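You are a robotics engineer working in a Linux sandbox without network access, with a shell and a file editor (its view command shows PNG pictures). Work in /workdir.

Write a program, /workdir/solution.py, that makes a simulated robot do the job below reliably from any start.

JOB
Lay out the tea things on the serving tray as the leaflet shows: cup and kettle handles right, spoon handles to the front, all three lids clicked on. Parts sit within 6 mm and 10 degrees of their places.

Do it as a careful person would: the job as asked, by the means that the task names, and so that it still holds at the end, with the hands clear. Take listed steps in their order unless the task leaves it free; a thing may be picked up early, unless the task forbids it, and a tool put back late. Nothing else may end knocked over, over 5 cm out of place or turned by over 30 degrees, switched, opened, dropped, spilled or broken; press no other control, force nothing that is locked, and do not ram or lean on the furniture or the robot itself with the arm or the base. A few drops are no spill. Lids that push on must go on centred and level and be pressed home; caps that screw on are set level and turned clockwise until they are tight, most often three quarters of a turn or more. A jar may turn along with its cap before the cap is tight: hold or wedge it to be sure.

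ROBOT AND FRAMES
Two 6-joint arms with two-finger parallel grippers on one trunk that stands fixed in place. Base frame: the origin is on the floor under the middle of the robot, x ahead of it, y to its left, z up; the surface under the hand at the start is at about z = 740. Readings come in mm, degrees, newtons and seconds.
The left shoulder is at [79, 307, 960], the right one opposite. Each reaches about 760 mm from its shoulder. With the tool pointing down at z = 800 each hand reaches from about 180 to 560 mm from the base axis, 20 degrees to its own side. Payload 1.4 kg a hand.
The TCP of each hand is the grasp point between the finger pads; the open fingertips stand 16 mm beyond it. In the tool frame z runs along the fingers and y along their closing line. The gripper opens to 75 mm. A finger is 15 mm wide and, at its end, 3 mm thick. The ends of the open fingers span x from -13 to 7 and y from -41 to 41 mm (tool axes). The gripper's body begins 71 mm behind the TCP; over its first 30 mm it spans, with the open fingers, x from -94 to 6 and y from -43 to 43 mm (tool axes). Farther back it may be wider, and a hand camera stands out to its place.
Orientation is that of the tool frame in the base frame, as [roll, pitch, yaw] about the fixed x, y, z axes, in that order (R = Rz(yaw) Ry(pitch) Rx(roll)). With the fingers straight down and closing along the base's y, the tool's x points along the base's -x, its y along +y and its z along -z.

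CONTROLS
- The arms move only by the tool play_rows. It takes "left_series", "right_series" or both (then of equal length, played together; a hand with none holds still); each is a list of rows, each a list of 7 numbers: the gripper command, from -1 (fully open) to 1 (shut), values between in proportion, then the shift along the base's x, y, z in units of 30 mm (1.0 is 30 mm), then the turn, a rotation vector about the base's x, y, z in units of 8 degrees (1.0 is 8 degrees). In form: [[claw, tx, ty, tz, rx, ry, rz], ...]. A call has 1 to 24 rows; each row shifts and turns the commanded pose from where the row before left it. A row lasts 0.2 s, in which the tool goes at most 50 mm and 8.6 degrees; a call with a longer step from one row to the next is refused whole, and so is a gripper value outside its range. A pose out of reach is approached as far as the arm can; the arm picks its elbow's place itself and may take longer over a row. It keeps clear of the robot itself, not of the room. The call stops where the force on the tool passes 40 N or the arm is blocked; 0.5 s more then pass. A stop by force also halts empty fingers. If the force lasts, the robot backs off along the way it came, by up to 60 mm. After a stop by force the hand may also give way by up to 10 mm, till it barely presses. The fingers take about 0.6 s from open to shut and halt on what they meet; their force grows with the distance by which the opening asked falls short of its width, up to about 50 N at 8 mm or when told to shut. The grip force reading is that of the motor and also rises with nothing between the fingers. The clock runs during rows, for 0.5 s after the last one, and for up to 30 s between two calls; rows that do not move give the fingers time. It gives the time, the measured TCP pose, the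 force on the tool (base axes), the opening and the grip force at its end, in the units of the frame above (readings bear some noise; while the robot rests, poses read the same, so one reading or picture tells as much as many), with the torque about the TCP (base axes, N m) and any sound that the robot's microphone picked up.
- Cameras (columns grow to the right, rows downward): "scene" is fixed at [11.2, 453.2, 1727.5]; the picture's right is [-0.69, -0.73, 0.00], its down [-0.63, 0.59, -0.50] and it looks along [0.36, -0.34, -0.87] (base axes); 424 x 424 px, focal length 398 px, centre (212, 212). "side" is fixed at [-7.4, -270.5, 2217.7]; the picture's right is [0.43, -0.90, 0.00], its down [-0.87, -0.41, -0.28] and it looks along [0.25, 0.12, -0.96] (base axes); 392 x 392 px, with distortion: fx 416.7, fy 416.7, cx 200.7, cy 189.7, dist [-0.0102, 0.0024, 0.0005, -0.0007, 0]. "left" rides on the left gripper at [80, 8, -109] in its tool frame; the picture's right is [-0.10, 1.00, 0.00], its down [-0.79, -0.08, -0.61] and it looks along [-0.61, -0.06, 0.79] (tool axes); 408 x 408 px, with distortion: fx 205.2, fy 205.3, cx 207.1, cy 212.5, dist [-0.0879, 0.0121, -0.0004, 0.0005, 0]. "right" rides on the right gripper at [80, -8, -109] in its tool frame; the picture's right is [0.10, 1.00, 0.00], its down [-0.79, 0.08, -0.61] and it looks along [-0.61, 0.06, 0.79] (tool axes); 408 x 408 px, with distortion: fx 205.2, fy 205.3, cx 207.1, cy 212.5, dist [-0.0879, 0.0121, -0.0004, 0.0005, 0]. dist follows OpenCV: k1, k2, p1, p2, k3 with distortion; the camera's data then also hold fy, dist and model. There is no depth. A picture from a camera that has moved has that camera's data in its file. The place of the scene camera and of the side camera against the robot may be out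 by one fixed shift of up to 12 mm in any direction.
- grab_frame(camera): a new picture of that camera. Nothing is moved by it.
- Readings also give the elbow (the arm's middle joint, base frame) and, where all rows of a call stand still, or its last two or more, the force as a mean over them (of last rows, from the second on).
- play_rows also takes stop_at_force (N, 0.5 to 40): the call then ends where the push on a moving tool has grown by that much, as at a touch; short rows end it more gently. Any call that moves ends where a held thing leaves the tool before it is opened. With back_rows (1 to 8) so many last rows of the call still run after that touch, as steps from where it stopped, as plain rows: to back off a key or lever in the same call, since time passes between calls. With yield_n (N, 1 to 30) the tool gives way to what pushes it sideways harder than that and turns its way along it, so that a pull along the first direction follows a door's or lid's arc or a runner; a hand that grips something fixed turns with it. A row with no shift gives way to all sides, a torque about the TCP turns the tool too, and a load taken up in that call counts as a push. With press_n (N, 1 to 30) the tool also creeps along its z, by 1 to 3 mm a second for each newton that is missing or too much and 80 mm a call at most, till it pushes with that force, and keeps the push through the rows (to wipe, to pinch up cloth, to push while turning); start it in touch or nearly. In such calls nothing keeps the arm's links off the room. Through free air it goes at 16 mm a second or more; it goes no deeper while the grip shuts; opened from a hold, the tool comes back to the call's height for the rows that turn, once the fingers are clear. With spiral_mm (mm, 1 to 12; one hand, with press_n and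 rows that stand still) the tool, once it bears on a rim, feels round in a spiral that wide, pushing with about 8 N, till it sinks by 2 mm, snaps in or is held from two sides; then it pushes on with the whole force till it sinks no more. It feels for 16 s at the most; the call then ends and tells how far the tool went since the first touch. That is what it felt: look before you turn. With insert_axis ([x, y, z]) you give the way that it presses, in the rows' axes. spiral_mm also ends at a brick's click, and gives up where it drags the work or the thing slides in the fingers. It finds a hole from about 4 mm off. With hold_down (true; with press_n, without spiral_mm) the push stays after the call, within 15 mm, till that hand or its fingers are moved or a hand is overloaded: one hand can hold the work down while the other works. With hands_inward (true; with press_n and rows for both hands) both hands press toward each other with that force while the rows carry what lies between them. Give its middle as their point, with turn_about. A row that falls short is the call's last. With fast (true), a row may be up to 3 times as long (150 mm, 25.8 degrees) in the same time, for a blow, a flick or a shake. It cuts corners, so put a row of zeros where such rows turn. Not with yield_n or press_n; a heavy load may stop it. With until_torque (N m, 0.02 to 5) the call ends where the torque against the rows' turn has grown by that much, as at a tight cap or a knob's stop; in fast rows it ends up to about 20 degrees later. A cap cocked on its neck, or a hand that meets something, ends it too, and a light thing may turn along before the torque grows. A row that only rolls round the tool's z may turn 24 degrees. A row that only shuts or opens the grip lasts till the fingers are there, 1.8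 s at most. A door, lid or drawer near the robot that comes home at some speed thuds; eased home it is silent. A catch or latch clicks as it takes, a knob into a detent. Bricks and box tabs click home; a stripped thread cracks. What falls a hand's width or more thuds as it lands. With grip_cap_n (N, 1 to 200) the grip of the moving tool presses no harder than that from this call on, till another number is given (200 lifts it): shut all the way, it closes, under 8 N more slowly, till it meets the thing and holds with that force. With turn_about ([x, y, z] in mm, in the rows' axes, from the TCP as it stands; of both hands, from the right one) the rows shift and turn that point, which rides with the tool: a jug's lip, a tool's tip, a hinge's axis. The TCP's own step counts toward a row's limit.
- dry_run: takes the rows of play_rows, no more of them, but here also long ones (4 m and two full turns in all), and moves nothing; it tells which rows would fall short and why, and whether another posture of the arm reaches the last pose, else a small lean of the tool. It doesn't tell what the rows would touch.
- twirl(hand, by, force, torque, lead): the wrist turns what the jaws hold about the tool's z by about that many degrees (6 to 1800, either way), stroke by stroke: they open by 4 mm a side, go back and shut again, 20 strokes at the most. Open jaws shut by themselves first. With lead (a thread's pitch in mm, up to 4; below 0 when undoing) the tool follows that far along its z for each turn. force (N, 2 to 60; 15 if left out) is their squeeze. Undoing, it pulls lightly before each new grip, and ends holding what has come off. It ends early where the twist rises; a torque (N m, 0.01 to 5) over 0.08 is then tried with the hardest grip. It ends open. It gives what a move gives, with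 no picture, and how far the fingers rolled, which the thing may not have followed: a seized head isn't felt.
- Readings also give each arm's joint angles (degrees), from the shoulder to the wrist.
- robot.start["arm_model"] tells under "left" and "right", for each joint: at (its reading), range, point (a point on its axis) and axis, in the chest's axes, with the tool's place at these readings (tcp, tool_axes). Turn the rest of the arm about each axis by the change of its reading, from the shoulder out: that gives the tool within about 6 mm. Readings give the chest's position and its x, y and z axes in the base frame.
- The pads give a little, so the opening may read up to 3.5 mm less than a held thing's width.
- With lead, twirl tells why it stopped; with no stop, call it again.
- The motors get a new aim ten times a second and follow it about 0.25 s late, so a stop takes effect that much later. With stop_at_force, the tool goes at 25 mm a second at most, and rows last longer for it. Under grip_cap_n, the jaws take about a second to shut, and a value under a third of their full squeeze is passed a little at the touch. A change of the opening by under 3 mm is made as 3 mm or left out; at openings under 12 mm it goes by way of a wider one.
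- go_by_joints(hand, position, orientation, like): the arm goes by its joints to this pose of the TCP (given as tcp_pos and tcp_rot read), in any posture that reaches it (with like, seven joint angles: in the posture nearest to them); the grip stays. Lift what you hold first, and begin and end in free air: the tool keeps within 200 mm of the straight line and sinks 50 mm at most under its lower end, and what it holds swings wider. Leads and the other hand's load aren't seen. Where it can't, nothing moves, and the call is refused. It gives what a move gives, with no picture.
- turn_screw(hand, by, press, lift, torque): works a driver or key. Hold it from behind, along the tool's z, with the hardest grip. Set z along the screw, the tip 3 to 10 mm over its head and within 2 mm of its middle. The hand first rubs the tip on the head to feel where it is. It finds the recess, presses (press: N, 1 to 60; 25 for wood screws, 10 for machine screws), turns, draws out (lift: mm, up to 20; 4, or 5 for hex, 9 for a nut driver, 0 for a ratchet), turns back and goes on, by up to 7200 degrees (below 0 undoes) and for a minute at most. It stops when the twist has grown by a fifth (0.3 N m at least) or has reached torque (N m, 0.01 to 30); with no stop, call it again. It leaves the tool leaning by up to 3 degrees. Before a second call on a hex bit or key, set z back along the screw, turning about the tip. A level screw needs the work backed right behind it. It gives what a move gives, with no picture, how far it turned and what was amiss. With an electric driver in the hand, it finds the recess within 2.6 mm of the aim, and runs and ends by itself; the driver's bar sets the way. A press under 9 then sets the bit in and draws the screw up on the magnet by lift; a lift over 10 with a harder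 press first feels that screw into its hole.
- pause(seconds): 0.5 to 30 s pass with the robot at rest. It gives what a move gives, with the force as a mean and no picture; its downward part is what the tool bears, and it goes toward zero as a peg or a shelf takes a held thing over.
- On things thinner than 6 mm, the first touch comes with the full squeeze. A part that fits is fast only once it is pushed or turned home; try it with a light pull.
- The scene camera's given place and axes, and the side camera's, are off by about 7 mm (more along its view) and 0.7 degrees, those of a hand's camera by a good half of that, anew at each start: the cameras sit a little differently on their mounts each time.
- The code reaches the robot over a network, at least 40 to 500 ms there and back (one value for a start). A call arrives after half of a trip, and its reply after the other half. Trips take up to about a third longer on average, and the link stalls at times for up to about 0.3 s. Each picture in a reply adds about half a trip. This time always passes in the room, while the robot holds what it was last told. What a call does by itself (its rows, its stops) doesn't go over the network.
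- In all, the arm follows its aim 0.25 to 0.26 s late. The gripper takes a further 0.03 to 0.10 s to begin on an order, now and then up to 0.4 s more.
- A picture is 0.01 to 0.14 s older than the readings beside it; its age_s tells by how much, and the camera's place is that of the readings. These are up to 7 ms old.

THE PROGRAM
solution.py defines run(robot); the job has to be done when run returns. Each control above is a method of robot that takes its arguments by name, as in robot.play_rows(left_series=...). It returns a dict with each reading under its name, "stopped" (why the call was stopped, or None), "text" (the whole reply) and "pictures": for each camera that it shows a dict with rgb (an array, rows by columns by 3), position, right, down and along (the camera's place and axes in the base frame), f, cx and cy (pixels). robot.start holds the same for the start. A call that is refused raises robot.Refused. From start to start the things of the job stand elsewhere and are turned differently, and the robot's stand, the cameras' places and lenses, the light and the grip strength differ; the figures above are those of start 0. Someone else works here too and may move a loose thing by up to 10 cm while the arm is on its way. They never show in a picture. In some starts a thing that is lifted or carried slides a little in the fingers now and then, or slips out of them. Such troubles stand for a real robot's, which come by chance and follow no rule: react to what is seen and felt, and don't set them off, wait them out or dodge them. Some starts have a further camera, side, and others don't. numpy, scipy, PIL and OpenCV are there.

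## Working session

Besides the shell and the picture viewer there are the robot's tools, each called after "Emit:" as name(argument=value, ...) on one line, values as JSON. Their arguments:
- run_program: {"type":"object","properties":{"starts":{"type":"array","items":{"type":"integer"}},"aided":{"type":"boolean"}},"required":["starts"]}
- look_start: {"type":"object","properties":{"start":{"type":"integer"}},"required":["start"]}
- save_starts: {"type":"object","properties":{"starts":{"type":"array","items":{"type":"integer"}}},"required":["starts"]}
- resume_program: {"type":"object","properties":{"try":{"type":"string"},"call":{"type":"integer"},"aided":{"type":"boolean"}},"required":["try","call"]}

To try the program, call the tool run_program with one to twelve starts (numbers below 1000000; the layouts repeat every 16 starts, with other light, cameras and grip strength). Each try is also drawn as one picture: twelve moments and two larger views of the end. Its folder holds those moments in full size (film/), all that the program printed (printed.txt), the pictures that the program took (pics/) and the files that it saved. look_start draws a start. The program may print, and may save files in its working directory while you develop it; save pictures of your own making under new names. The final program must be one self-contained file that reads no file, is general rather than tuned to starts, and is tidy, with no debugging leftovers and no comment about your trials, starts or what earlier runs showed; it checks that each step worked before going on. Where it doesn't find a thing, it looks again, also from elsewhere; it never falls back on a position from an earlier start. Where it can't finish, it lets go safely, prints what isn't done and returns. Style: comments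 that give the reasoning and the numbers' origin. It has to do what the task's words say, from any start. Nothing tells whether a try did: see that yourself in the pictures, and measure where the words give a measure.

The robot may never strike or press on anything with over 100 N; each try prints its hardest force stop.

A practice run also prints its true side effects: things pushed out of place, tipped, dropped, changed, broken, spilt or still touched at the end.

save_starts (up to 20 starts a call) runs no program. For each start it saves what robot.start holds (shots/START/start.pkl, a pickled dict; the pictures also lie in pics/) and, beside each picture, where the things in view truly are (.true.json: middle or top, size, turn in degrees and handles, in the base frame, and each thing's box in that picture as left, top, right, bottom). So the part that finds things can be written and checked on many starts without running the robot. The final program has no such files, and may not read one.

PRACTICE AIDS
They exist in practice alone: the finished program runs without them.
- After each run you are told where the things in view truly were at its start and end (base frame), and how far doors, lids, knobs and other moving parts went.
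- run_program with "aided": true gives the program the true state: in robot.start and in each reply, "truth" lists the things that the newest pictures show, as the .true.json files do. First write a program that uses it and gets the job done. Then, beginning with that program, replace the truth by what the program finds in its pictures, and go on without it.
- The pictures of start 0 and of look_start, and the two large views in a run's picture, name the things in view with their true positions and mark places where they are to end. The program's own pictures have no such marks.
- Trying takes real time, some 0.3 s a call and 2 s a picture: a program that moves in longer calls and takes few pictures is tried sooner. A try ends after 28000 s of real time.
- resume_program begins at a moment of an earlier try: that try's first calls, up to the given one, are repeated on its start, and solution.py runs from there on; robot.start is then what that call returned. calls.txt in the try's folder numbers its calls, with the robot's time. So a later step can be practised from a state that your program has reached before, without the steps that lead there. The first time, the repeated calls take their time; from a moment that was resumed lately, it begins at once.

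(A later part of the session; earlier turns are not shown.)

Emit:
run_program(starts=[4,7,10,11,12,13,14,15], aided=true)

```text
start 4: the program ran to its end; ended at 1589 s after 984 calls; force stops 1, the hardest at 40 N; side effects: none; picture: runs/035_start4/film.png
truly, at the start (base frame, mm): serving tray middle [332.0, 54.0, 749.0], turned -91.0 degrees; small guest kettle middle [496.0, 500.0, 810.0], turned -69.0 degrees; small fluted glass middle [317.0, 493.0, 790.0], turned -69.0 degrees; banded napkin pack middle [370.0, 395.0, 777.0], turned 21.0 degrees; rimmed cork coaster middle [290.0, -576.0, 746.0], turned -131.0 degrees; round napkin stand middle [618.0, -517.0, 768.0], turned -176.0 degrees; blue-rimmed saucer middle [196.0, -305.0, 748.0], turned -90.0 degrees; blue-banded cup middle [359.0, -252.0, 771.0], turned -154.0 degrees; black-handled spoon middle [532.0, -46.0, 745.0], turned 0.0 degrees; blue-rimmed saucer middle [204.0, -450.0, 748.0], turned -84.0 degrees; blue-banded cup middle [370.0, -365.0, 771.0], turned 176.0 degrees; black-handled spoon middle [580.0, -40.0, 745.0], turned -5.0 degrees; pink tea tub middle [567.0, -216.0, 760.0], turned -86.0 degrees; tea bag pack middle [633.0, -383.0, 757.0], turned 61.0 degrees; pink sugar tub middle [533.0, -307.0, 760.0], turned 69.0 degrees; sugar sachet pack middle [676.0, -277.0, 757.0], turned 61.0 degrees
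truly, at the end (base frame, mm): serving tray middle [332.0, 55.0, 749.0], turned -91.0 degrees; small guest kettle middle [406.0, -98.0, 812.0], turned -91.0 degrees; small fluted glass middle [232.0, -107.0, 798.0], turned 7.0 degrees; banded napkin pack middle [424.0, 213.0, 787.0], turned -93.0 degrees; rimmed cork coaster middle [231.0, -108.0, 752.0], turned 19.0 degrees; round napkin stand middle [424.0, 212.0, 774.0], turned -90.0 degrees; blue-rimmed saucer middle [256.0, 34.0, 754.0], turned -82.0 degrees; blue-banded cup middle [256.0, 24.0, 782.0], turned -91.0 degrees; black-handled spoon middle [254.0, 120.0, 751.0], turned -90.0 degrees; blue-rimmed saucer middle [258.0, 203.0, 754.0], turned -38.0 degrees; blue-banded cup middle [257.0, 194.0, 782.0], turned -89.0 degrees; black-handled spoon middle [252.0, -47.0, 751.0], turned -91.0 degrees; pink tea tub middle [420.0, 120.0, 766.0], turned -91.0 degrees; tea bag pack middle [415.0, 120.0, 767.0], turned 90.0 degrees; pink sugar tub middle [420.0, 41.0, 766.0], turned 91.0 degrees; sugar sachet pack middle [419.0, 41.0, 767.0], turned 92.0 degrees
undone []
cpu 92

start 7: the program ran to its end; ended at 1228 s after 777 calls; force stops 0; side effects: none; picture: runs/035_start7/film.png
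truly, at the start (base frame, mm): serving tray middle [359.0, 32.0, 749.0], turned -91.0 degrees; small guest kettle middle [465.0, 423.0, 810.0], turned -93.0 degrees; small fluted glass middle [298.0, 489.0, 790.0], turned -93.0 degrees; banded napkin pack middle [307.0, 378.0, 777.0], turned -3.0 degrees; rimmed cork coaster middle [407.0, -479.0, 746.0], turned -89.0 degrees; round napkin stand middle [746.0, -439.0, 768.0], turned 134.0 degrees; blue-rimmed saucer middle [266.0, -296.0, 748.0], turned -79.0 degrees; blue-banded cup middle [401.0, -243.0, 771.0], turned 179.0 degrees; black-handled spoon middle [564.0, -33.0, 745.0], turned -22.0 degrees; blue-rimmed saucer middle [287.0, -493.0, 748.0], turned 88.0 degrees; blue-banded cup middle [405.0, -369.0, 771.0], turned 174.0 degrees; black-handled spoon middle [639.0, -25.0, 745.0], turned 4.0 degrees; pink tea tub middle [532.0, -277.0, 760.0], turned -95.0 degrees; tea bag pack middle [693.0, -184.0, 757.0], turned -91.0 degrees; pink sugar tub middle [810.0, -211.0, 760.0], turned -76.0 degrees; sugar sachet pack middle [581.0, -157.0, 757.0], turned -13.0 degrees
truly, at the end (base frame, mm): serving tray middle [359.0, 31.0, 749.0], turned -91.0 degrees; small guest kettle middle [435.0, -123.0, 812.0], turned -91.0 degrees; small fluted glass middle [257.0, -132.0, 798.0], turned -47.0 degrees; banded napkin pack middle [446.0, 187.0, 787.0], turned -91.0 degrees; rimmed cork coaster middle [259.0, -133.0, 752.0], turned 90.0 degrees; round napkin stand middle [446.0, 187.0, 774.0], turned -91.0 degrees; blue-rimmed saucer middle [283.0, 14.0, 754.0], turned -85.0 degrees; blue-banded cup middle [283.0, 1.0, 782.0], turned -92.0 degrees; black-handled spoon middle [280.0, 93.0, 751.0], turned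 -91.0 degrees; blue-rimmed saucer middle [284.0, 181.0, 754.0], turned 133.0 degrees; blue-banded cup middle [283.0, 168.0, 782.0], turned -90.0 degrees; black-handled spoon middle [279.0, -71.0, 751.0], turned -91.0 degrees; pink tea tub middle [446.0, 95.0, 766.0], turned -90.0 degrees; tea bag pack middle [446.0, 95.0, 767.0], turned -91.0 degrees; pink sugar tub middle [448.0, 16.0, 766.0], turned 89.0 degrees; sugar sachet pack middle [447.0, 16.0, 767.0], turned -90.0 degrees
undone []
cpu 79

start 10: the program ran to its end; ended at 1203 s after 734 calls; force stops 0; side effects: none; picture: runs/035_start10/film.png
truly, at the start (base frame, mm): serving tray middle [311.0, -6.0, 749.0], turned -85.0 degrees; small guest kettle middle [509.0, 419.0, 810.0], turned -92.0 degrees; small fluted glass middle [341.0, 482.0, 790.0], turned -92.0 degrees; banded napkin pack middle [352.0, 372.0, 777.0], turned -2.0 degrees; rimmed cork coaster middle [370.0, -595.0, 746.0], turned -124.0 degrees; round napkin stand middle [704.0, -554.0, 768.0], turned -10.0 degrees; blue-rimmed saucer middle [221.0, -330.0, 748.0], turned -84.0 degrees; blue-banded cup middle [354.0, -316.0, 771.0], turned -150.0 degrees; black-handled spoon middle [523.0, -128.0, 745.0], turned -11.0 degrees; blue-rimmed saucer middle [220.0, -531.0, 748.0], turned -108.0 degrees; blue-banded cup middle [359.0, -454.0, 771.0], turned 162.0 degrees; black-handled spoon middle [592.0, -53.0, 745.0], turned 8.0 degrees; pink tea tub middle [553.0, -237.0, 760.0], turned 98.0 degrees; tea bag pack middle [525.0, -359.0, 757.0], turned 84.0 degrees; pink sugar tub middle [738.0, -266.0, 760.0], turned -105.0 degrees; sugar sachet pack middle [708.0, -426.0, 757.0], turned 18.0 degrees
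truly, at the end (base frame, mm): serving tray middle [314.0, -5.0, 749.0], turned -85.0 degrees; small guest kettle middle [403.0, -150.0, 812.0], turned -86.0 degrees; small fluted glass middle [231.0, -174.0, 798.0], turned 78.0 degrees; banded napkin pack middle [387.0, 162.0, 787.0], turned -85.0 degrees; rimmed cork coaster middle [229.0, -178.0, 752.0], turned 31.0 degrees; round napkin stand middle [387.0, 158.0, 774.0], turned 95.0 degrees; blue-rimmed saucer middle [239.0, -33.0, 754.0], turned -81.0 degrees; blue-banded cup middle [228.0, 125.0, 782.0], turned -85.0 degrees; black-handled spoon middle [231.0, 50.0, 751.0], turned -86.0 degrees; blue-rimmed saucer middle [227.0, 135.0, 754.0], turned -17.0 degrees; blue-banded cup middle [239.0, -47.0, 782.0], turned -85.0 degrees; black-handled spoon middle [244.0, -112.0, 751.0], turned -85.0 degrees; pink tea tub middle [397.0, 68.0, 766.0], turned 95.0 degrees; tea bag pack middle [395.0, 68.0, 767.0], turned 95.0 degrees; pink sugar tub middle [404.0, -12.0, 766.0], turned -85.0 degrees; sugar sachet pack middle [403.0, -13.0, 767.0], turned 96.0 degrees
undone []
cpu 81

start 11: the program ran to its end; ended at 1278 s after 831 calls; force stops 0; side effects: none; picture: runs/035_start11/film.png
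truly, at the start (base frame, mm): serving tray middle [337.0, 42.0, 749.0], turned -91.0 degrees; small guest kettle middle [439.0, 421.0, 810.0], turned -97.0 degrees; small fluted glass middle [277.0, 498.0, 790.0], turned -97.0 degrees; banded napkin pack middle [279.0, 387.0, 777.0], turned -7.0 degrees; rimmed cork coaster middle [360.0, -490.0, 746.0], turned -163.0 degrees; round napkin stand middle [653.0, -511.0, 768.0], turned 54.0 degrees; blue-rimmed saucer middle [221.0, -262.0, 748.0], turned -99.0 degrees; blue-banded cup middle [353.0, -235.0, 771.0], turned -9.0 degrees; black-handled spoon middle [529.0, 19.0, 745.0], turned 0.0 degrees; blue-rimmed saucer middle [204.0, -420.0, 748.0], turned -97.0 degrees; blue-banded cup middle [361.0, -361.0, 771.0], turned 160.0 degrees; black-handled spoon middle [567.0, -110.0, 745.0], turned 0.0 degrees; pink tea tub middle [701.0, -368.0, 760.0], turned 176.0 degrees; tea bag pack middle [444.0, -235.0, 757.0], turned 175.0 degrees; pink sugar tub middle [539.0, -321.0, 760.0], turned 34.0 degrees; sugar sachet pack middle [685.0, -258.0, 757.0], turned 123.0 degrees
truly, at the end (base frame, mm): serving tray middle [337.0, 42.0, 749.0], turned -91.0 degrees; small guest kettle middle [412.0, -115.0, 812.0], turned -90.0 degrees; small fluted glass middle [235.0, -119.0, 798.0], turned 128.0 degrees; banded napkin pack middle [426.0, 197.0, 787.0], turned -90.0 degrees; rimmed cork coaster middle [235.0, -121.0, 752.0], turned -14.0 degrees; round napkin stand middle [427.0, 198.0, 774.0], turned 90.0 degrees; blue-rimmed saucer middle [264.0, 193.0, 754.0], turned -127.0 degrees; blue-banded cup middle [263.0, 12.0, 782.0], turned -92.0 degrees; black-handled spoon middle [258.0, -58.0, 751.0], turned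 -91.0 degrees; blue-rimmed saucer middle [262.0, 27.0, 754.0], turned -107.0 degrees; blue-banded cup middle [263.0, 180.0, 782.0], turned -91.0 degrees; black-handled spoon middle [262.0, 108.0, 751.0], turned -91.0 degrees; pink tea tub middle [429.0, 105.0, 766.0], turned -92.0 degrees; tea bag pack middle [428.0, 105.0, 767.0], turned 88.0 degrees; pink sugar tub middle [424.0, 24.0, 766.0], turned 89.0 degrees; sugar sachet pack middle [422.0, 22.0, 767.0], turned 88.0 degrees
undone []
cpu 82

start 12: the program ran to its end; ended at 2112 s after 1268 calls; force stops 1, the hardest at 40 N; side effects: none; picture: runs/035_start12/film.png
truly, at the start (base frame, mm): serving tray middle [368.0, 134.0, 749.0], turned -84.0 degrees; small guest kettle middle [506.0, 540.0, 810.0], turned -91.0 degrees; small fluted glass middle [337.0, 599.0, 790.0], turned -91.0 degrees; banded napkin pack middle [350.0, 489.0, 777.0], turned -1.0 degrees; rimmed cork coaster middle [413.0, -428.0, 746.0], turned -101.0 degrees; round napkin stand middle [715.0, -449.0, 768.0], turned -112.0 degrees; blue-rimmed saucer middle [252.0, -233.0, 748.0], turned -95.0 degrees; blue-banded cup middle [414.0, -212.0, 771.0], turned -157.0 degrees; black-handled spoon middle [586.0, 108.0, 745.0], turned -7.0 degrees; blue-rimmed saucer middle [271.0, -477.0, 748.0], turned 98.0 degrees; blue-banded cup middle [419.0, -321.0, 771.0], turned 32.0 degrees; black-handled spoon middle [584.0, -41.0, 745.0], turned -12.0 degrees; pink tea tub middle [553.0, -204.0, 760.0], turned -76.0 degrees; tea bag pack middle [784.0, -217.0, 757.0], turned -45.0 degrees; pink sugar tub middle [572.0, -296.0, 760.0], turned -86.0 degrees; sugar sachet pack middle [673.0, -224.0, 757.0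], turned 62.0 degrees
truly, at the end (base frame, mm): serving tray middle [368.0, 133.0, 749.0], turned -84.0 degrees; small guest kettle middle [455.0, -13.0, 812.0], turned -85.0 degrees; small fluted glass middle [284.0, -39.0, 798.0], turned 4.0 degrees; banded napkin pack middle [439.0, 299.0, 787.0], turned -87.0 degrees; rimmed cork coaster middle [284.0, -40.0, 752.0], turned 67.0 degrees; round napkin stand middle [438.0, 300.0, 774.0], turned 93.0 degrees; blue-rimmed saucer middle [295.0, 104.0, 754.0], turned -71.0 degrees; blue-banded cup middle [278.0, 260.0, 782.0], turned -84.0 degrees; black-handled spoon middle [302.0, 22.0, 751.0], turned -85.0 degrees; blue-rimmed saucer middle [278.0, 270.0, 754.0], turned 141.0 degrees; blue-banded cup middle [295.0, 94.0, 782.0], turned -85.0 degrees; black-handled spoon middle [285.0, 189.0, 751.0], turned -85.0 degrees; pink tea tub middle [451.0, 204.0, 766.0], turned 96.0 degrees; tea bag pack middle [452.0, 206.0, 767.0], turned -83.0 degrees; pink sugar tub middle [457.0, 127.0, 766.0], turned -84.0 degrees; sugar sachet pack middle [455.0, 127.0, 767.0], turned 96.0 degrees
undone []
cpu 110

start 13: the program ran to its end; ended at 1566 s after 902 calls; force stops 0; side effects: none; picture: runs/035_start13/film.png
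truly, at the start (base frame, mm): serving tray middle [336.0, 51.0, 749.0], turned -89.0 degrees; small guest kettle middle [473.0, 480.0, 810.0], turned -87.0 degrees; small fluted glass middle [300.0, 526.0, 790.0], turned -87.0 degrees; banded napkin pack middle [321.0, 417.0, 777.0], turned 3.0 degrees; rimmed cork coaster middle [340.0, -496.0, 746.0], turned 150.0 degrees; round napkin stand middle [674.0, -518.0, 768.0], turned -165.0 degrees; blue-rimmed saucer middle [216.0, -258.0, 748.0], turned -84.0 degrees; blue-banded cup middle [367.0, -246.0, 771.0], turned -149.0 degrees; black-handled spoon middle [529.0, -34.0, 745.0], turned 1.0 degrees; blue-rimmed saucer middle [205.0, -470.0, 748.0], turned -89.0 degrees; blue-banded cup middle [355.0, -354.0, 771.0], turned 176.0 degrees; black-handled spoon middle [592.0, -23.0, 745.0], turned -1.0 degrees; pink tea tub middle [642.0, -337.0, 760.0], turned -111.0 degrees; tea bag pack middle [557.0, -246.0, 757.0], turned 83.0 degrees; pink sugar tub middle [480.0, -320.0, 760.0], turned -78.0 degrees; sugar sachet pack middle [547.0, -165.0, 757.0], turned 82.0 degrees
truly, at the end (base frame, mm): serving tray middle [336.0, 52.0, 749.0], turned -89.0 degrees; small guest kettle middle [416.0, -99.0, 812.0], turned -89.0 degrees; small fluted glass middle [240.0, -114.0, 798.0], turned -24.0 degrees; banded napkin pack middle [423.0, 210.0, 787.0], turned -90.0 degrees; rimmed cork coaster middle [239.0, -113.0, 752.0], turned -165.0 degrees; round napkin stand middle [423.0, 209.0, 774.0], turned -89.0 degrees; blue-rimmed saucer middle [258.0, 197.0, 754.0], turned -110.0 degrees; blue-banded cup middle [260.0, 20.0, 782.0], turned -89.0 degrees; black-handled spoon middle [256.0, 111.0, 751.0], turned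 -88.0 degrees; blue-rimmed saucer middle [261.0, 32.0, 754.0], turned -65.0 degrees; blue-banded cup middle [257.0, 187.0, 782.0], turned -85.0 degrees; black-handled spoon middle [263.0, -51.0, 751.0], turned -89.0 degrees; pink tea tub middle [424.0, 118.0, 766.0], turned -89.0 degrees; tea bag pack middle [423.0, 119.0, 767.0], turned 91.0 degrees; pink sugar tub middle [423.0, 40.0, 766.0], turned -89.0 degrees; sugar sachet pack middle [421.0, 41.0, 767.0], turned 91.0 degrees
undone []
cpu 90

start 14: the program ran to its end; ended at 1391 s after 822 calls; force stops 0; side effects: none; picture: runs/035_start14/film.png
truly, at the start (base frame, mm): serving tray middle [307.0, 32.0, 749.0], turned -88.0 degrees; small guest kettle middle [507.0, 495.0, 810.0], turned -66.0 degrees; small fluted glass middle [329.0, 477.0, 790.0], turned -66.0 degrees; banded napkin pack middle [388.0, 383.0, 777.0], turned 24.0 degrees; rimmed cork coaster middle [337.0, -512.0, 746.0], turned 180.0 degrees; round napkin stand middle [616.0, -438.0, 768.0], turned 153.0 degrees; blue-rimmed saucer middle [202.0, -310.0, 748.0], turned -89.0 degrees; blue-banded cup middle [361.0, -272.0, 771.0], turned -149.0 degrees; black-handled spoon middle [508.0, 4.0, 745.0], turned 8.0 degrees; blue-rimmed saucer middle [214.0, -465.0, 748.0], turned -93.0 degrees; blue-banded cup middle [352.0, -399.0, 771.0], turned -176.0 degrees; black-handled spoon middle [561.0, 11.0, 745.0], turned -2.0 degrees; pink tea tub middle [492.0, -242.0, 760.0], turned -88.0 degrees; tea bag pack middle [618.0, -227.0, 757.0], turned 92.0 degrees; pink sugar tub middle [479.0, -321.0, 760.0], turned -97.0 degrees; sugar sachet pack middle [606.0, -317.0, 757.0], turned -110.0 degrees
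truly, at the end (base frame, mm): serving tray middle [305.0, 30.0, 749.0], turned -87.0 degrees; small guest kettle middle [383.0, -120.0, 812.0], turned -88.0 degrees; small fluted glass middle [217.0, -138.0, 798.0], turned -2.0 degrees; banded napkin pack middle [383.0, 194.0, 787.0], turned -85.0 degrees; rimmed cork coaster middle [215.0, -137.0, 752.0], turned -58.0 degrees; round napkin stand middle [384.0, 191.0, 774.0], turned -85.0 degrees; blue-rimmed saucer middle [232.0, 7.0, 754.0], turned -99.0 degrees; blue-banded cup middle [231.0, -4.0, 782.0], turned -88.0 degrees; black-handled spoon middle [233.0, -74.0, 751.0], turned -87.0 degrees; blue-rimmed saucer middle [222.0, 175.0, 754.0], turned -26.0 degrees; blue-banded cup middle [225.0, 162.0, 782.0], turned -88.0 degrees; black-handled spoon middle [227.0, 90.0, 751.0], turned -87.0 degrees; pink tea tub middle [391.0, 98.0, 766.0], turned -88.0 degrees; tea bag pack middle [390.0, 98.0, 767.0], turned 92.0 degrees; pink sugar tub middle [393.0, 19.0, 766.0], turned -87.0 degrees; sugar sachet pack middle [390.0, 21.0, 767.0], turned -85.0 degrees
undone []
cpu 89

start 15: the program ran to its end; ended at 1495 s after 908 calls; force stops 0; side effects: none; picture: runs/035_start15/film.png
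truly, at the start (base frame, mm): serving tray middle [321.0, 43.0, 749.0], turned -87.0 degrees; small guest kettle middle [468.0, 454.0, 810.0], turned -92.0 degrees; small fluted glass middle [300.0, 516.0, 790.0], turned -92.0 degrees; banded napkin pack middle [312.0, 405.0, 777.0], turned -2.0 degrees; rimmed cork coaster middle [362.0, -462.0, 746.0], turned -99.0 degrees; round napkin stand middle [719.0, -437.0, 768.0], turned -140.0 degrees; blue-rimmed saucer middle [215.0, -289.0, 748.0], turned -93.0 degrees; blue-banded cup middle [377.0, -256.0, 771.0], turned -163.0 degrees; black-handled spoon middle [524.0, -22.0, 745.0], turned -1.0 degrees; blue-rimmed saucer middle [249.0, -505.0, 748.0], turned -178.0 degrees; blue-banded cup middle [353.0, -360.0, 771.0], turned 155.0 degrees; black-handled spoon middle [594.0, -37.0, 745.0], turned -6.0 degrees; pink tea tub middle [574.0, -251.0, 760.0], turned -84.0 degrees; tea bag pack middle [685.0, -162.0, 757.0], turned 160.0 degrees; pink sugar tub middle [520.0, -337.0, 760.0], turned -74.0 degrees; sugar sachet pack middle [554.0, -163.0, 757.0], turned -172.0 degrees
truly, at the end (base frame, mm): serving tray middle [321.0, 42.0, 749.0], turned -87.0 degrees; small guest kettle middle [408.0, -106.0, 812.0], turned -86.0 degrees; small fluted glass middle [233.0, -128.0, 798.0], turned -42.0 degrees; banded napkin pack middle [400.0, 205.0, 787.0], turned -89.0 degrees; rimmed cork coaster middle [233.0, -127.0, 752.0], turned 24.0 degrees; round napkin stand middle [400.0, 203.0, 774.0], turned -87.0 degrees; blue-rimmed saucer middle [246.0, 20.0, 754.0], turned -96.0 degrees; blue-banded cup middle [247.0, 9.0, 782.0], turned -89.0 degrees; black-handled spoon middle [240.0, 103.0, 751.0],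 turned -86.0 degrees; blue-rimmed saucer middle [235.0, 189.0, 755.0], turned -112.0 degrees; blue-banded cup middle [236.0, 173.0, 782.0], turned -87.0 degrees; black-handled spoon middle [249.0, -64.0, 751.0], turned -87.0 degrees; pink tea tub middle [407.0, 113.0, 766.0], turned -87.0 degrees; tea bag pack middle [404.0, 115.0, 767.0], turned -86.0 degrees; pink sugar tub middle [408.0, 35.0, 766.0], turned -87.0 degrees; sugar sachet pack middle [405.0, 33.0, 767.0], turned 92.0 degrees
undone []
cpu 91
```

```bash
cd /workdir && ls && wc -l src/*.py && ./sm.sh 035_start{4,7,10,11,12,13,14,15} 2>&1 | head -150
```

```text
cal0.pkl
cal1.pkl
dev.py
e1.py
e2.py
e3.py
e4.py
e5.py
e6.py
ed.py
ev.py
ex1.py
ex2.py
ex3.py
ex4.py
ex5.py
ex6.py
ex7.py
ex8.py
ex9.py
fr.py
geo.py
kin.py
leaf.pkl
lg.sh
lib.py
mk.sh
mkdev.py
mv.py
pics
poses0.pkl
runs
sa.sh
shapes0.py
shots
show.py
sm.sh
smoke.py
solution.py
src
src_bak_a
start0
t1.py
t10.py
t11.py
t12.py
t13.py
t14.py
t15.py
t16.py
t2.py
t20.py
t21.py
t22.py
t23.py
t24.py
t25.py
t26.py
t27.py
t28.py
t3.py
t30.py
t31.py
t32.py
t33.py
t34.py
t35.py
t36.py
t37.py
t38.py
t39.py
t4.py
t40.py
t41.py
t42.py
t43.py
t44.py
t45.py
t46.py
t47.py
t48.py
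t49.py
t5.py
t50.py
t51.py
t52.py
t53.py
t54.py
t55.py
t56.py
t57.py
t58.py
t6.py
t60.py
t61.py
t7.py
t8.py
t9.py
up.py
v
   165 src/p1_kin.py
   436 src/p2_arm.py
   129 src/p3_tray.py
   132 src/p4_mesh.py
   267 src/p5_parts.py
   297 src/p6_see.py
   183 src/p7_plan.py
   808 src/p8_job.py
  2417 total
== 035_start4
stand*4 [R:there is no room for tx2] tea*2 [R:it isnt there,LF] . . . . . napkins*2 [C:stand] slid [nosnapx2] . . . Lsaucer*2 . sweet*4 [!the force on the too,R:stopped in row 1 (righ,LFx2,!the held thing left ,R:stopped in row 3 (left,R:it slipped out] Lspoon*2 Rspoon*2 . . . . .
== 035_start7
. . sugar*2 . . . . . . tlid*2 . Rsaucer*2 Lsaucer*2 . . Lspoon*2 Rspoon*2 review [C:left spoon] . . . review [C:left spoon,C:glass]
== 035_start10
. . . . . spack*2 . . slid*2 tlid [nosnap,pokedTrue] . Rsaucer*2 . . . . Rspoon*2 . . . . .
== 035_start11
. . . . . . . . . tlid*2 [nosnapx2,pokedFalse] . . Lsaucer*3 [R:own way,LF] . . Lspoon*2 Rspoon*2 . . Lcup*2 [C:left saucer] . .
== 035_start12
stand*2 tea*2 . kettle*2 . . . napkins*2 [C:stand] slid*5 [R:the arm fell short,LFx2,!the force on the too,R:stopped in row 4 (left] tlid*2 . . Lsaucer*2 . sweet*2 Lspoon*6 [R:own wayx2,LFx3,R:the fingers have come ] Rspoon*5 [R:own wayx2,LFx2] . glass*3 [C:coasterx2] Lcup*2 [C:left saucer] . .
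== 035_start13
. . . kettle*2 [!the held thing left ,R:stopped in row 5 (left,LF] . spack*2 [R:it isnt there,LF] . . . . . Rsaucer*3 Lsaucer*2 coaster*2 [!the held thing left ,R:stopped in row 6 (righ,LF] . Lspoon*2 Rspoon*2 review [C:left spoon] . . . review [C:left spoon]
== 035_start14
. . . . . . . . slid*2 [nosnapx4,pokedFalse] . . Rsaucer*3 . . . . Rspoon*2 . glass*2 [C:coaster] . . .
== 035_start15
. . . . . . tpack*2 . slid*2 [nosnapx3,pokedFalse] tlid*2 [nosnapx2,pokedFalse] klid [nosnap,pokedTrue] Rsaucer*2 Lsaucer*2 . . Lspoon*2 Rspoon*2 . . . . .
```

```bash
cd /workdir && python3 ev.py 035_start{4,7,10,11,12,13,14,15} 2>&1 | head -100
```

```text
035_start4 15: tea pack 6.4/5.0, left cup 5.0/4.5
035_start7 15: kettle 4.4, left spoon 4.3
035_start10 15: kettle 4.5, napkins 3.8/4.0, glass 1.8/4.5
035_start11 15: sugar pack 6.0/2.8
035_start12 15: 
035_start13 15: sugar pack 4.0/2.2
035_start14 15: sugar pack 4.3/3.6, napkins 4.5/3.2
035_start15 15: kettle 5.8, sugar pack 5.2/3.6, tea pack 5.1/3.6, left saucer 5.0
stand         mean [ 0.4 -1.1  0.1] sd [1.2 2.  1.3]
tea           mean [-0.8  0.3 -0.1] sd [1.2 1.4 0.6]
sugar         mean [ 0.1 -0.8  0.2] sd [1.5 0.9 0.6]
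kettle        mean [-1.   2.4 -0.1] sd [1.3 2.4 0.6]
sugar pack    mean [ 0.3 -2.7  0.6] sd [1.9 1.6 1.3]
tea pack      mean [-1.4 -1.2  0.1] sd [1.4 2.4 0.9]
napkins       mean [-0.7 -1.2 -0.6] sd [1.7 2.  1.6]
right saucer  mean [ 0.2  0.6 -0. ] sd [2.1 0.8 0. ]
left saucer   mean [-1.4  0.1 -0. ] sd [1.9 1.2 0. ]
coaster       mean [ 1.3 -1.1 -0. ] sd [0.9 1.4 0. ]
left spoon    mean [ 0.9 -1.2  0.1] sd [1.6 1.4 0.6]
right spoon   mean [ 0.8 -1.  -0.1] sd [1.1 1.3 0.4]
glass         mean [ 0.6 -0.6 -0. ] sd [1.1 1.9 0. ]
left cup      mean [-2.9 -0.4  0.7] sd [1.1 1.3 1.3]
right cup     mean [-1.1  0.4 -0.8] sd [1.8 1.3 0.7]
```

```bash
cd /workdir && sed -n 1,420p src/p8_job.py
```

```text
# ----------------------------------------------------------------------------------------------
# The job
# ----------------------------------------------------------------------------------------------


# The leaflet's steps 2 to 6, in its order. For each place: what goes there, what that rests on, the
# height of its foot on that, and the height of the edge that it has to be lowered past.
PLAN = {
    "stand": ("stand", "tray", TRAY_FLOOR, RIB_TOP),
    "tea": ("tea tub", "tray", TRAY_FLOOR, RIB_TOP),
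    "sugar": ("sugar tub", "tray", TRAY_FLOOR, RIB_TOP),
    "kettle": ("kettle", "tray", TRAY_FLOOR, RIB_TOP),
    "sugar pack": ("sugar pack", "sugar", 4, 40),
    "tea pack": ("tea pack", "tea", 4, 40),
    "napkins": ("napkin pack", "stand", 8, 56),
    "sugar lid": ("sugar lid", "sugar", 33, 40),
    "tea lid": ("tea lid", "tea", 33, 40),
    "kettle lid": ("kettle lid", "kettle", 128, 132),
    "right saucer": ("saucer", "tray", TRAY_FLOOR, RIB_TOP),
    "left saucer": ("saucer", "tray", TRAY_FLOOR, RIB_TOP),
    "coaster": ("coaster", "tray", TRAY_FLOOR, RIB_TOP),
    "sweet": ("sweet", "tray", TRAY_FLOOR, RIB_TOP),
    "left spoon": ("spoon", "tray", TRAY_FLOOR, RIB_TOP),
    "right spoon": ("spoon", "tray", TRAY_FLOOR, RIB_TOP),
    "glass": ("glass", "coaster", 6, 13),
    "left cup": ("cup", "left saucer", 5, 9),
    "right cup": ("cup", "right saucer", 5, 9),
}
LIDS = "sugar lid", "tea lid", "kettle lid"
PACKS = "sugar pack", "tea pack"
# The plainest things first: each that is found rules out a spot for the rest.
SEARCH_ORDER = ("basket", "kettle", "napkin pack", "glass", "saucer", "cup", "coaster", "kettle lid",
                "tea lid", "sugar lid", "tea pack", "sugar pack", "tea tub", "sugar tub", "stand",
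                "sweet", "spoon")
# Where each arm looks round, from the tray's middle.
ROUNDS = {"left": [(230, 40), (230, 200), (150, 380), (40, 460), (-30, 380)],
          "right": [(-90, -520), (-90, -340), (60, -330), (60, -520), (220, -550), (350, -500),
                    (370, -320), (220, -350), (230, -150), (230, 0)]}
HOVER = 45.0             # the hand looks from this far above a grasp
# How far poses may be off, along and about x, y and z: that of a thing that was seen before, of one
# that has just been set down, and that of the arm itself.
STANDING = np.array([4, 4, 1.0, 0.3, 0.3, 5])
SET_DOWN = np.array([5, 5, 2.0, 2.5, 2.5, 6])
FALLEN = np.array([6, 6, 4.0, 6, 6, 8])
SEATED = np.array([1.5, 1.5, 0.7, 0.5, 0.5, 3])
DRIFT = np.array([2, 2, 1.0, 0.15, 0.15, 0.3])
# The same for a thing in the jaws, in the axes of in_hand: just taken, since then, and if it slides.
TAKEN = np.array([1.5, 0.7, 1.0, 1.5, 1.5, 3])
KEPT = np.array([0.5, 0.3, 0.5, 0.5, 0.7, 0.7])
SLID = np.array([5, 1, 5, 4, 6, 3])
SEEN = 0.17              # the least score at which a thing is taken to be there
NEAR, SQUARE = 3.8, 6.0  # the job's 6 mm and 10 degrees, less what one picture may be off by


def beneath(place):
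    """The places that have to be filled before this one, as it rests on them or shuts them in."""
    host, earlier = PLAN[place][1], list(PLAN)[:list(PLAN).index(place)]
    return [other for other in earlier if host != "tray" and host in (other, PLAN[other][1])]


class Lost(Exception):
    """A step can't be done."""


class Move:
    """One carry: an arm, its grasp in the thing's frame, and the aims that the thing may be taken
    to, each with what speaks against the rest of the way from there (the first is its place,
    if it is meant for one)."""

    def __init__(self, arm, thing, grasp, side, place, aims):
        self.arm, self.thing, self.kind, self.place, self.aims = arm, thing, thing.kind, place, aims
        self.open, self.shut = self.kind.opens[grasp, side], self.kind.shuts[grasp, side]
        self.width, self.opening = self.kind.widths[grasp], self.kind.openings[grasp]
        self.origin = thing.pose     # where it is taken from
        self.held = None             # its pose in the tool's frame, while it is in the jaws
        self.level = False           # whether the hand is to turn so that it comes down level
        self.target = thing.pose @ self.open     # where the hand is headed

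    @property
    def carried(self):
        return None if self.held is None else apply(self.held, self.kind.bulk)

    def touch_down(self, aim):
        """The hand's pose at which the held thing touches down for the pose aim.

        A leaning thing lands on its lowest point, and then falls flat about that point."""
        hand = aim @ (inv(self.held) if self.level else self.shut)
        if self.kind.period:
            hand = turn(2, yaw_of(aim) - yaw_of(hand @ self.held)) @ hand
        pose = hand @ self.held
        lowest = self.kind.skin[(self.kind.skin @ pose[2, :3]).argmin()]
        low = -unit(pose[2, :2]) * min(tilt_of(pose) / 8, 1) * norm(lowest[:2])
        return shift(*aim[:3, 3] + upright(pose)[:3, :2] @ low - apply(pose, (*low, lowest[2]))) @ hand

    def gripped(self):
        return self.arm.claw > 0.9 and max(self.width - 6, 1) < self.arm.gap < self.width * 1.5 + 10


class Job:
    def __init__(self, robot):
        self.robot = robot
        self.arms = {hand: Arm(robot, hand) for hand in HANDS}
        self.kinds = make_kinds()
        # Only where to look first: the tray lies before the robot, its front toward it.
        self.tray = Thing(self.kinds["tray"], stood(335, 50, TABLE, -90))
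        self.things = []
        self.board = self.kinds["board"].shape, np.eye(4)
        self.surveyed = False
        self.out = None          # the arm that is away from its rest
        self.reasons = {}        # why places were given up
        self.move = None         # the carry that has been begun and not ended

    def terrain(self, *without):
        def unknown(x, y):
            local = apply(inv(self.tray.pose), np.stack([x, y, x], -1))
            return (abs(local[..., :2]) > (230, 165)).any(-1) | (self.tray not in self.things)
        return Terrain([t for t in self.things if t not in without], None if self.surveyed else unknown)

    def travel(self, arm, goal, terrain, gap=OPEN, carried=None, rest=3):
        if self.out not in (arm, None):
            self.park(self.out, terrain)
        self.out = arm
        arm.sync()
        legs = route(arm, terrain, goal, max(gap, arm.gap), carried)
        if carried is None:
            arm.follow(*legs, speed=75, rest=rest, claw=1 - 2 * gap / OPEN)
        else:
            arm.follow(*legs, speed=40, rest=rest)

    def park(self, arm, terrain):
        side = np.sign(BASE[arm.hand][1])
        self.out = None
        self.travel(arm, shift(300, side * 440, 1010) @ tool(side * 30, 18), terrain, rest=0)
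        self.out = None

    # -- getting to know the arms and the table

    def calibrate(self):
        """Let each camera see the tray's outlines from postures as unlike as possible."""
        sightings, views = [], []
        self.park(self.arms["left"], self.terrain())
        for arm in self.arms.values():
            tried = []
            while sum(s[0] is arm for s in sightings) < 12 and len(tried) < 20:
                terrain, known = self.terrain(), any(s[0] is arm for s in sightings)
                aside = (70 * np.cos(2.4 * len(tried)), 40 * np.sin(2.4 * len(tried)), 0)
                poses, q, steep = viewpoints(arm, terrain, apply(self.tray.pose, aside),
                                             (200, 260, 330) if known else (330,))
                if known:
                    choice = norm((q[:, None] - tried) * (2, 2, 1.5, 1, 1.3, 0.6)).min(1).argmax()
                else:
                    choice = (steep - abs(q[:, 5]) / 500).argmax()
                tried.append(q[choice])
                with suppress(Blocked):
                    self.travel(arm, poses[choice], terrain)
                view = arm.look()
                views.append(view)
                seen = camera_from_tray(view, self.tray.pose, *(
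                    (30, 6) if known else (60, 9) if sightings else (160, 24)))
                if seen is None:
                    continue
                if not sightings:
                    T = view.pose @ inv(seen[0])
                    self.tray.pose = stood(*T[:2, 3], TABLE, yaw_of(T))
                    self.things.append(self.tray)
                sightings.append((arm, view.state, *seen))
                self.tray.pose, _ = calibrate(sightings, self.tray.pose)
        if not sightings:
            raise Lost("the tray is not to be seen")
        # That leaves open, by a centimetre, how far off the table is; the robot's board tells.
        for view in views:
            view.pose = view.arm.true_from(view.state) @ view.arm.mount()
        pose, score, _ = fit([self.board], views, [], (15, 1, 1, 0.1, 0.1, 0.1), shift(BOARD_FRONT, 0, BOARD_TOP),
                             window((24, 1.5), *[None] * 5))
        off = pose[0, 3] * (score > 0.15)
        self.tray.pose = shift(-off) @ self.tray.pose
        for arm in self.arms.values():
            arm.errors[12] -= off

    def look_round(self, arm, targets, distances):
        """A picture of each target, from as steeply above as the arm can."""
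        terrain, views = self.terrain(), []
        for target in targets:
            poses, q, steep = viewpoints(arm, terrain, np.array([*target, TABLE]), distances)
            if len(q):
                with suppress(Blocked):
                    self.travel(arm, poses[(steep - norm(q - arm.q) / 1200).argmax()], terrain)
                    views.append(arm.look())
        return views

    def ground(self, xy):
        """The height of what a thing would stand on there."""
        for thing in self.things:
            if thing.kind.name in ("tray", "basket") and thing.covers(np.array([*xy, TABLE])):
                return TABLE + (TRAY_FLOOR if thing is self.tray else 4)
        return TABLE

    def find_leaflet(self, views):
        """It stands square to the table, some 300 mm behind the tray's middle."""
        kind, (x, y) = self.kinds["leaflet"], self.tray.pose[:2, 3]
        near = best_views(views, np.array([x + 340, y, TABLE + 60]))
        fits = [fit([(kind.shape, stood(x + dx, y + dy, TABLE, -90))], near, [], (20, 20, 1, 0.2, 0.2, 2),
                    window=window((18, 3), (21, 3), None, None, None, (3, 1.5)))
                for dx in (285, 320) for dy in range(-90, 151, 30)]
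        self.things.append(Thing(kind, max(fits, key=lambda entry: entry[1])[0]))

    def missing(self, name):
        return self.kinds[name].count - sum(thing.kind.name == name for thing in self.things)

    def find_missing(self, views):
        for name in filter(self.missing, SEARCH_ORDER):
            taken = [thing for thing in self.things if thing.kind.name != "basket"]
            found = find(self.kinds[name], views, (500, 0), (360, 700), self.ground, self.others(), taken)
            self.things += [thing for score, thing in found[:self.missing(name)] if score > SEEN]

    def survey(self):
        """Look over the whole table, and again from other places while things are missing."""
        views = []
        for aside in ((0, 0), (45, 70), (-45, -70)):
            for hand in ("left", "right"):
                views += self.look_round(self.arms[hand], self.tray.pose[:2, 3] + ROUNDS[hand] + aside,
                                         (300, 350, 400, 460))
            if self.missing("leaflet"):
                self.find_leaflet(views)
            self.find_missing(views)
            if not any(map(self.missing, SEARCH_ORDER)):
                break
        self.surveyed = True

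    # -- planning

    def at(self, place):
        return self.tray if place == "tray" else next(t for t in self.things if t.place == place)

    def seats(self, place):
        """Where the leaflet has the thing of this place: over its outline on the tray, and on its host."""
        name, host, foot, _ = PLAN[place]
        outline = self.tray.pose @ shift(*{**RINGS, **FRAMES}[place if host == "tray" else host][:2])
        T = (outline if host == "tray" else self.at(host).pose) @ shift(z=foot)
        if name in ("cup", "glass"):
            T = stood(*T[:3, 3], yaw_of(outline))
        return shift(*outline[:2, 3] - T[:2, 3]) @ T, T

    def goal(self, place):
        """Halfway between the two, along those axes in which the host leaves the thing room."""
        outline, T = self.seats(place)
        room = {"cup": (1, 1, 0), "glass": (1, 1, 0), "napkin pack": (1, 0, 0)}.get(
            PLAN[place][0], (0.5, 1, 0) if place in PACKS else (0, 0, 0))
        return T @ shift(*apply(inv(T), outline[:3, 3]) * room / 2)

    def stagings(self, kind, terrain):
        """Poses, well spread, in which a thing can stand for a while on bare table or tray."""
        right = min(t.pose[1, 3] for t in self.things)
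        spots = np.array(list(itertools.product(range(230, 620, 12), np.arange(
            right + 20, self.tray.pose[1, 3] + 200, 12))))
        ground = np.array([self.ground(xy) for xy in spots])
        points, poses = kind.shape.surface(12), []
        for yaw in np.arange(0, kind.period or 1, 30) + yaw_of(self.tray.pose):
            placed = np.c_[spots, ground][:, None] + apply(turn(2, yaw), points)
            near = terrain.near[terrain.cells(placed)]
            # The foot needs 5 mm of flat ground around it; more room is the better.
            clear = (near < np.maximum(ground[:, None] + 1, placed[..., 2] - 4)[..., None]).all(1)
            room = clear.sum(1) * clear[:, 2]
            while room.max() > 0:
                k = room.argmax()
                poses.append(stood(*spots[k], ground[k], yaw))
                room[norm(spots - spots[k]) < (110 if kind.period else 60)] = 0
        return poses

    def choose(self, thing, place):
        """The first carry of the easiest way to the place: directly, or with rests for a new grasp.
        With no place, the thing is only to be set aside on the table."""
        kind, terrain, arms = thing.kind, self.terrain(thing), list(self.arms.values())
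        plain = ~kind.skew

        def costs(pose, grasps, gaps, some):
            table = np.full((2, *grasps.shape[:2]), np.inf)
            table[:, some] = [rate(arm, terrain, pose @ grasps[some], gaps[some, None], kind.entry)
                              for arm in arms]
            return table + kind.costs[:, None] / 2

        def as_skew(table):
            # A skew grasp ends like the plain one that it is listed after.
            return table[:, np.maximum.accumulate(np.arange(len(plain)) * plain)]

        start = costs(thing.pose, kind.opens, kind.openings, np.ones_like(plain))
        start = np.where(kind.skew[:, None], start + kind.costs[:, None] / 2, start)
        aims = [shift(z=kind.drop) @ self.goal(place)] if place else []
        ends = [as_skew(costs(pose, kind.shuts, kind.loose, plain)) for pose in aims]
        if not place or (start.min(2) + ends[0].min(2))[:, plain].min() > 6:
            rests = [pose for pose in self.stagings(kind, terrain) if place or pose[2, 3] == TABLE]
            aims += rests
            ends += [as_skew(costs(pose, kind.opens, kind.openings, plain)) for pose in rests]
        onward = np.zeros(len(aims))
        if place:
            least = np.array([table.min(2).ravel() for table in ends])
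            hops = np.array([(row + least).min(1) for row in least]) + 3
            onward[1:] = hops[1:, 0]
            onward = np.minimum(onward, (hops + onward).min(1))
        total = np.array([start.min(2) + table.min(2) + rest for table, rest in zip(ends, onward)])
        if not np.isfinite(total).any():
            return np.inf, None
        _, hand, grasp = np.unravel_index(total.argmin(), total.shape)
        return total.min(), Move(arms[hand], thing, grasp, start[hand, grasp].argmin(), place,
                                 list(zip(aims, onward)))

    def destination(self, move):
        """The aim, turned as suits the arm, for the thing as it is now held; and if it is the place.

        A saucer always comes down leaning. Anything else that has slid too far for the hand to set
        it level is put down so as well, on the way, and taken anew."""
        place = move.place
        if place:
            move.aims[0] = shift(z=move.kind.drop) @ self.goal(place), 0
        poses = np.array([pose for pose, _ in move.aims])[:, None] @ move.kind.turns
        gaps = np.full(len(poses), move.opening)
        gaps[:bool(place)] = loosened(move.width)
        cost = rate(move.arm, self.terrain(move.thing), poses[:, :, None] @ [move.shut, inv(move.held)],
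                    gaps[:, None, None], move.kind.entry, lack=6.0)
        cost += np.array([onward for _, onward in move.aims])[:, None, None]
        lean = tilt_of(move.shut @ move.held)
        if move.kind.entry:
            cost[..., 1] = np.inf
        else:
            cost[..., 0] += 1 + lean
            if place and lean > 4:
                cost[0, :, 0] = np.inf
        if not np.isfinite(cost.min()):
            raise Blocked("there is no room for the hand")
        k, spin, move.level = np.unravel_index(cost.argmin(), cost.shape)
        return poses[k, spin], bool(place) and k == 0

    # -- keeping track

    def others(self, *without):
        return [self.board] + [thing.body for thing in self.things if thing not in without]

    def on_tray(self):
        return [self.tray] + [thing for thing in self.things if thing.place]

    def square_up(self, view, near, *without):
        """Correct the view's pose so that the tray and what is on it show where they are known to be.

        Gives what is left of the arm's errors in this posture, close to the pose near."""
        scene = [thing for thing in self.on_tray() if thing not in without
                 and (thing is self.tray or norm(thing.pose[:2, 3] - near[:2, 3]) < 130)]

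        def tried(spread, reach, step, turns):
            return fit([thing.body for thing in scene], [view], self.others(*scene), spread,
                       shift(*near[:3, 3]), window((reach, step), (reach, step), None, None, None, turns))

        pose, score, count = tried(DRIFT, 4.5, 1.5, None)
        if count > 60 and score < 0.4:
            # A good fit finds 0.35 to 0.6 of the edges. The tray may have been pushed.
            pushed, better, _ = tried(DRIFT * (6, 6, 1, 1, 1, 7), 26, 2, (4, 1))
            if better > max(score + 0.08, 0.3):
                push = stood(*pushed[:2, 3], TABLE, yaw_of(pushed)) @ inv(self.tray.pose)
                for thing in self.on_tray():
                    thing.pose = push @ thing.pose
                pose, score = pushed, better
        drift = pose @ inv(self.tray.pose) if score > 0.2 and count > 20 else np.eye(4)
        view.pose, view.tcp = inv(drift) @ view.pose, inv(drift) @ view.tcp
        return drift

    def spot(self, thing, views, spread, reach=6.0, window=None, needed=SEEN):
        """The thing's pose as the views show it, near where it should be; None if it isn't there."""
        kind, others = thing.kind, self.others(thing)
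        pose, score, _ = fit([thing.body], views, others, spread,
                             window=around(kind, reach) if window is None else window)
        return pose if score * (1 + likeness(kind.shape, pose, views, others)) / 2 > needed else None

    def second_view(self, arm, thing, first):
        """One view can't tell higher from farther off: this one is from 35 degrees aside, if it can be."""
        middle = apply(thing.pose, (0, 0, thing.kind.level))
        poses, q, steep = viewpoints(arm, self.terrain(), middle, (190, 240, 300))
        sights = (poses @ arm.mount())[:, :3, 3] - middle
        apart = np.degrees(np.arccos(unit(sights) @ unit(first.eye - middle)))
        hidden = self.terrain(thing).clearance(middle + unit(sights)[:, None] * np.arange(50, 190, 15)[:, None]) < 20
        merit = apart.clip(0, 35) / 35 + 1.5 * steep - hidden.mean(1) - norm(sights) / 400 - norm(q - arm.q) / 500
        for choice in np.argsort(-merit)[:3]:
            with suppress(Blocked):
                self.travel(arm, poses[choice], self.terrain())
                break
        return arm.look()

    def inspect(self, arm, thing, closely):
        """See how a thing stands that has been set down, be it askew on an edge."""
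        views = [arm.look()]
        if closely:
            views.append(self.second_view(arm, thing, views[0]))
        for view in views:
            self.square_up(view, thing.pose, thing)
        turns = (12, 4) if thing.kind.period else None
        pose = self.spot(thing, views, SET_DOWN if closely else STANDING,
                         window=window((12, 1.5), (12, 1.5), (3, 3) if closely else None, None, None, turns))
        if pose is None:
            self.look_for(thing, thing.middle)
        else:
            thing.pose = pose

    def confirm(self, thing):
        """Whether two close views bear out a thing that has been glimpsed; they tell its pose better."""
        arm = self.arms["left" if thing.pose[1, 3] > 60 else "right"]
        views = self.look_round(arm, [thing.middle[:2]], (200, 250, 320, 400))
        views += [self.second_view(arm, thing, view) for view in views]
        pose = self.spot(thing, views, FALLEN, needed=1.4 * SEEN) if views else None
        thing.pose = thing.pose if pose is None else pose
        return pose is not None

    def look_for(self, thing, last):
        """Find a thing that isn't where it was: near the point last, and then farther off."""
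        thing.place, views, was = None, [], thing.pose
        for radius, count in ((70, 3), (170, 5), (300, 7)):
            for angle in np.arange(count) * 2 * np.pi / count:
                target = last[:2] + radius * np.array([np.cos(angle), np.sin(angle)])
                views += self.look_round(self.arms["left" if target[1] > 60 else "right"], [target],
                                         (280, 340, 400, 460))
            taken = [t for t in self.things if t.kind.name not in ("basket", "tray") and t is not thing]
```

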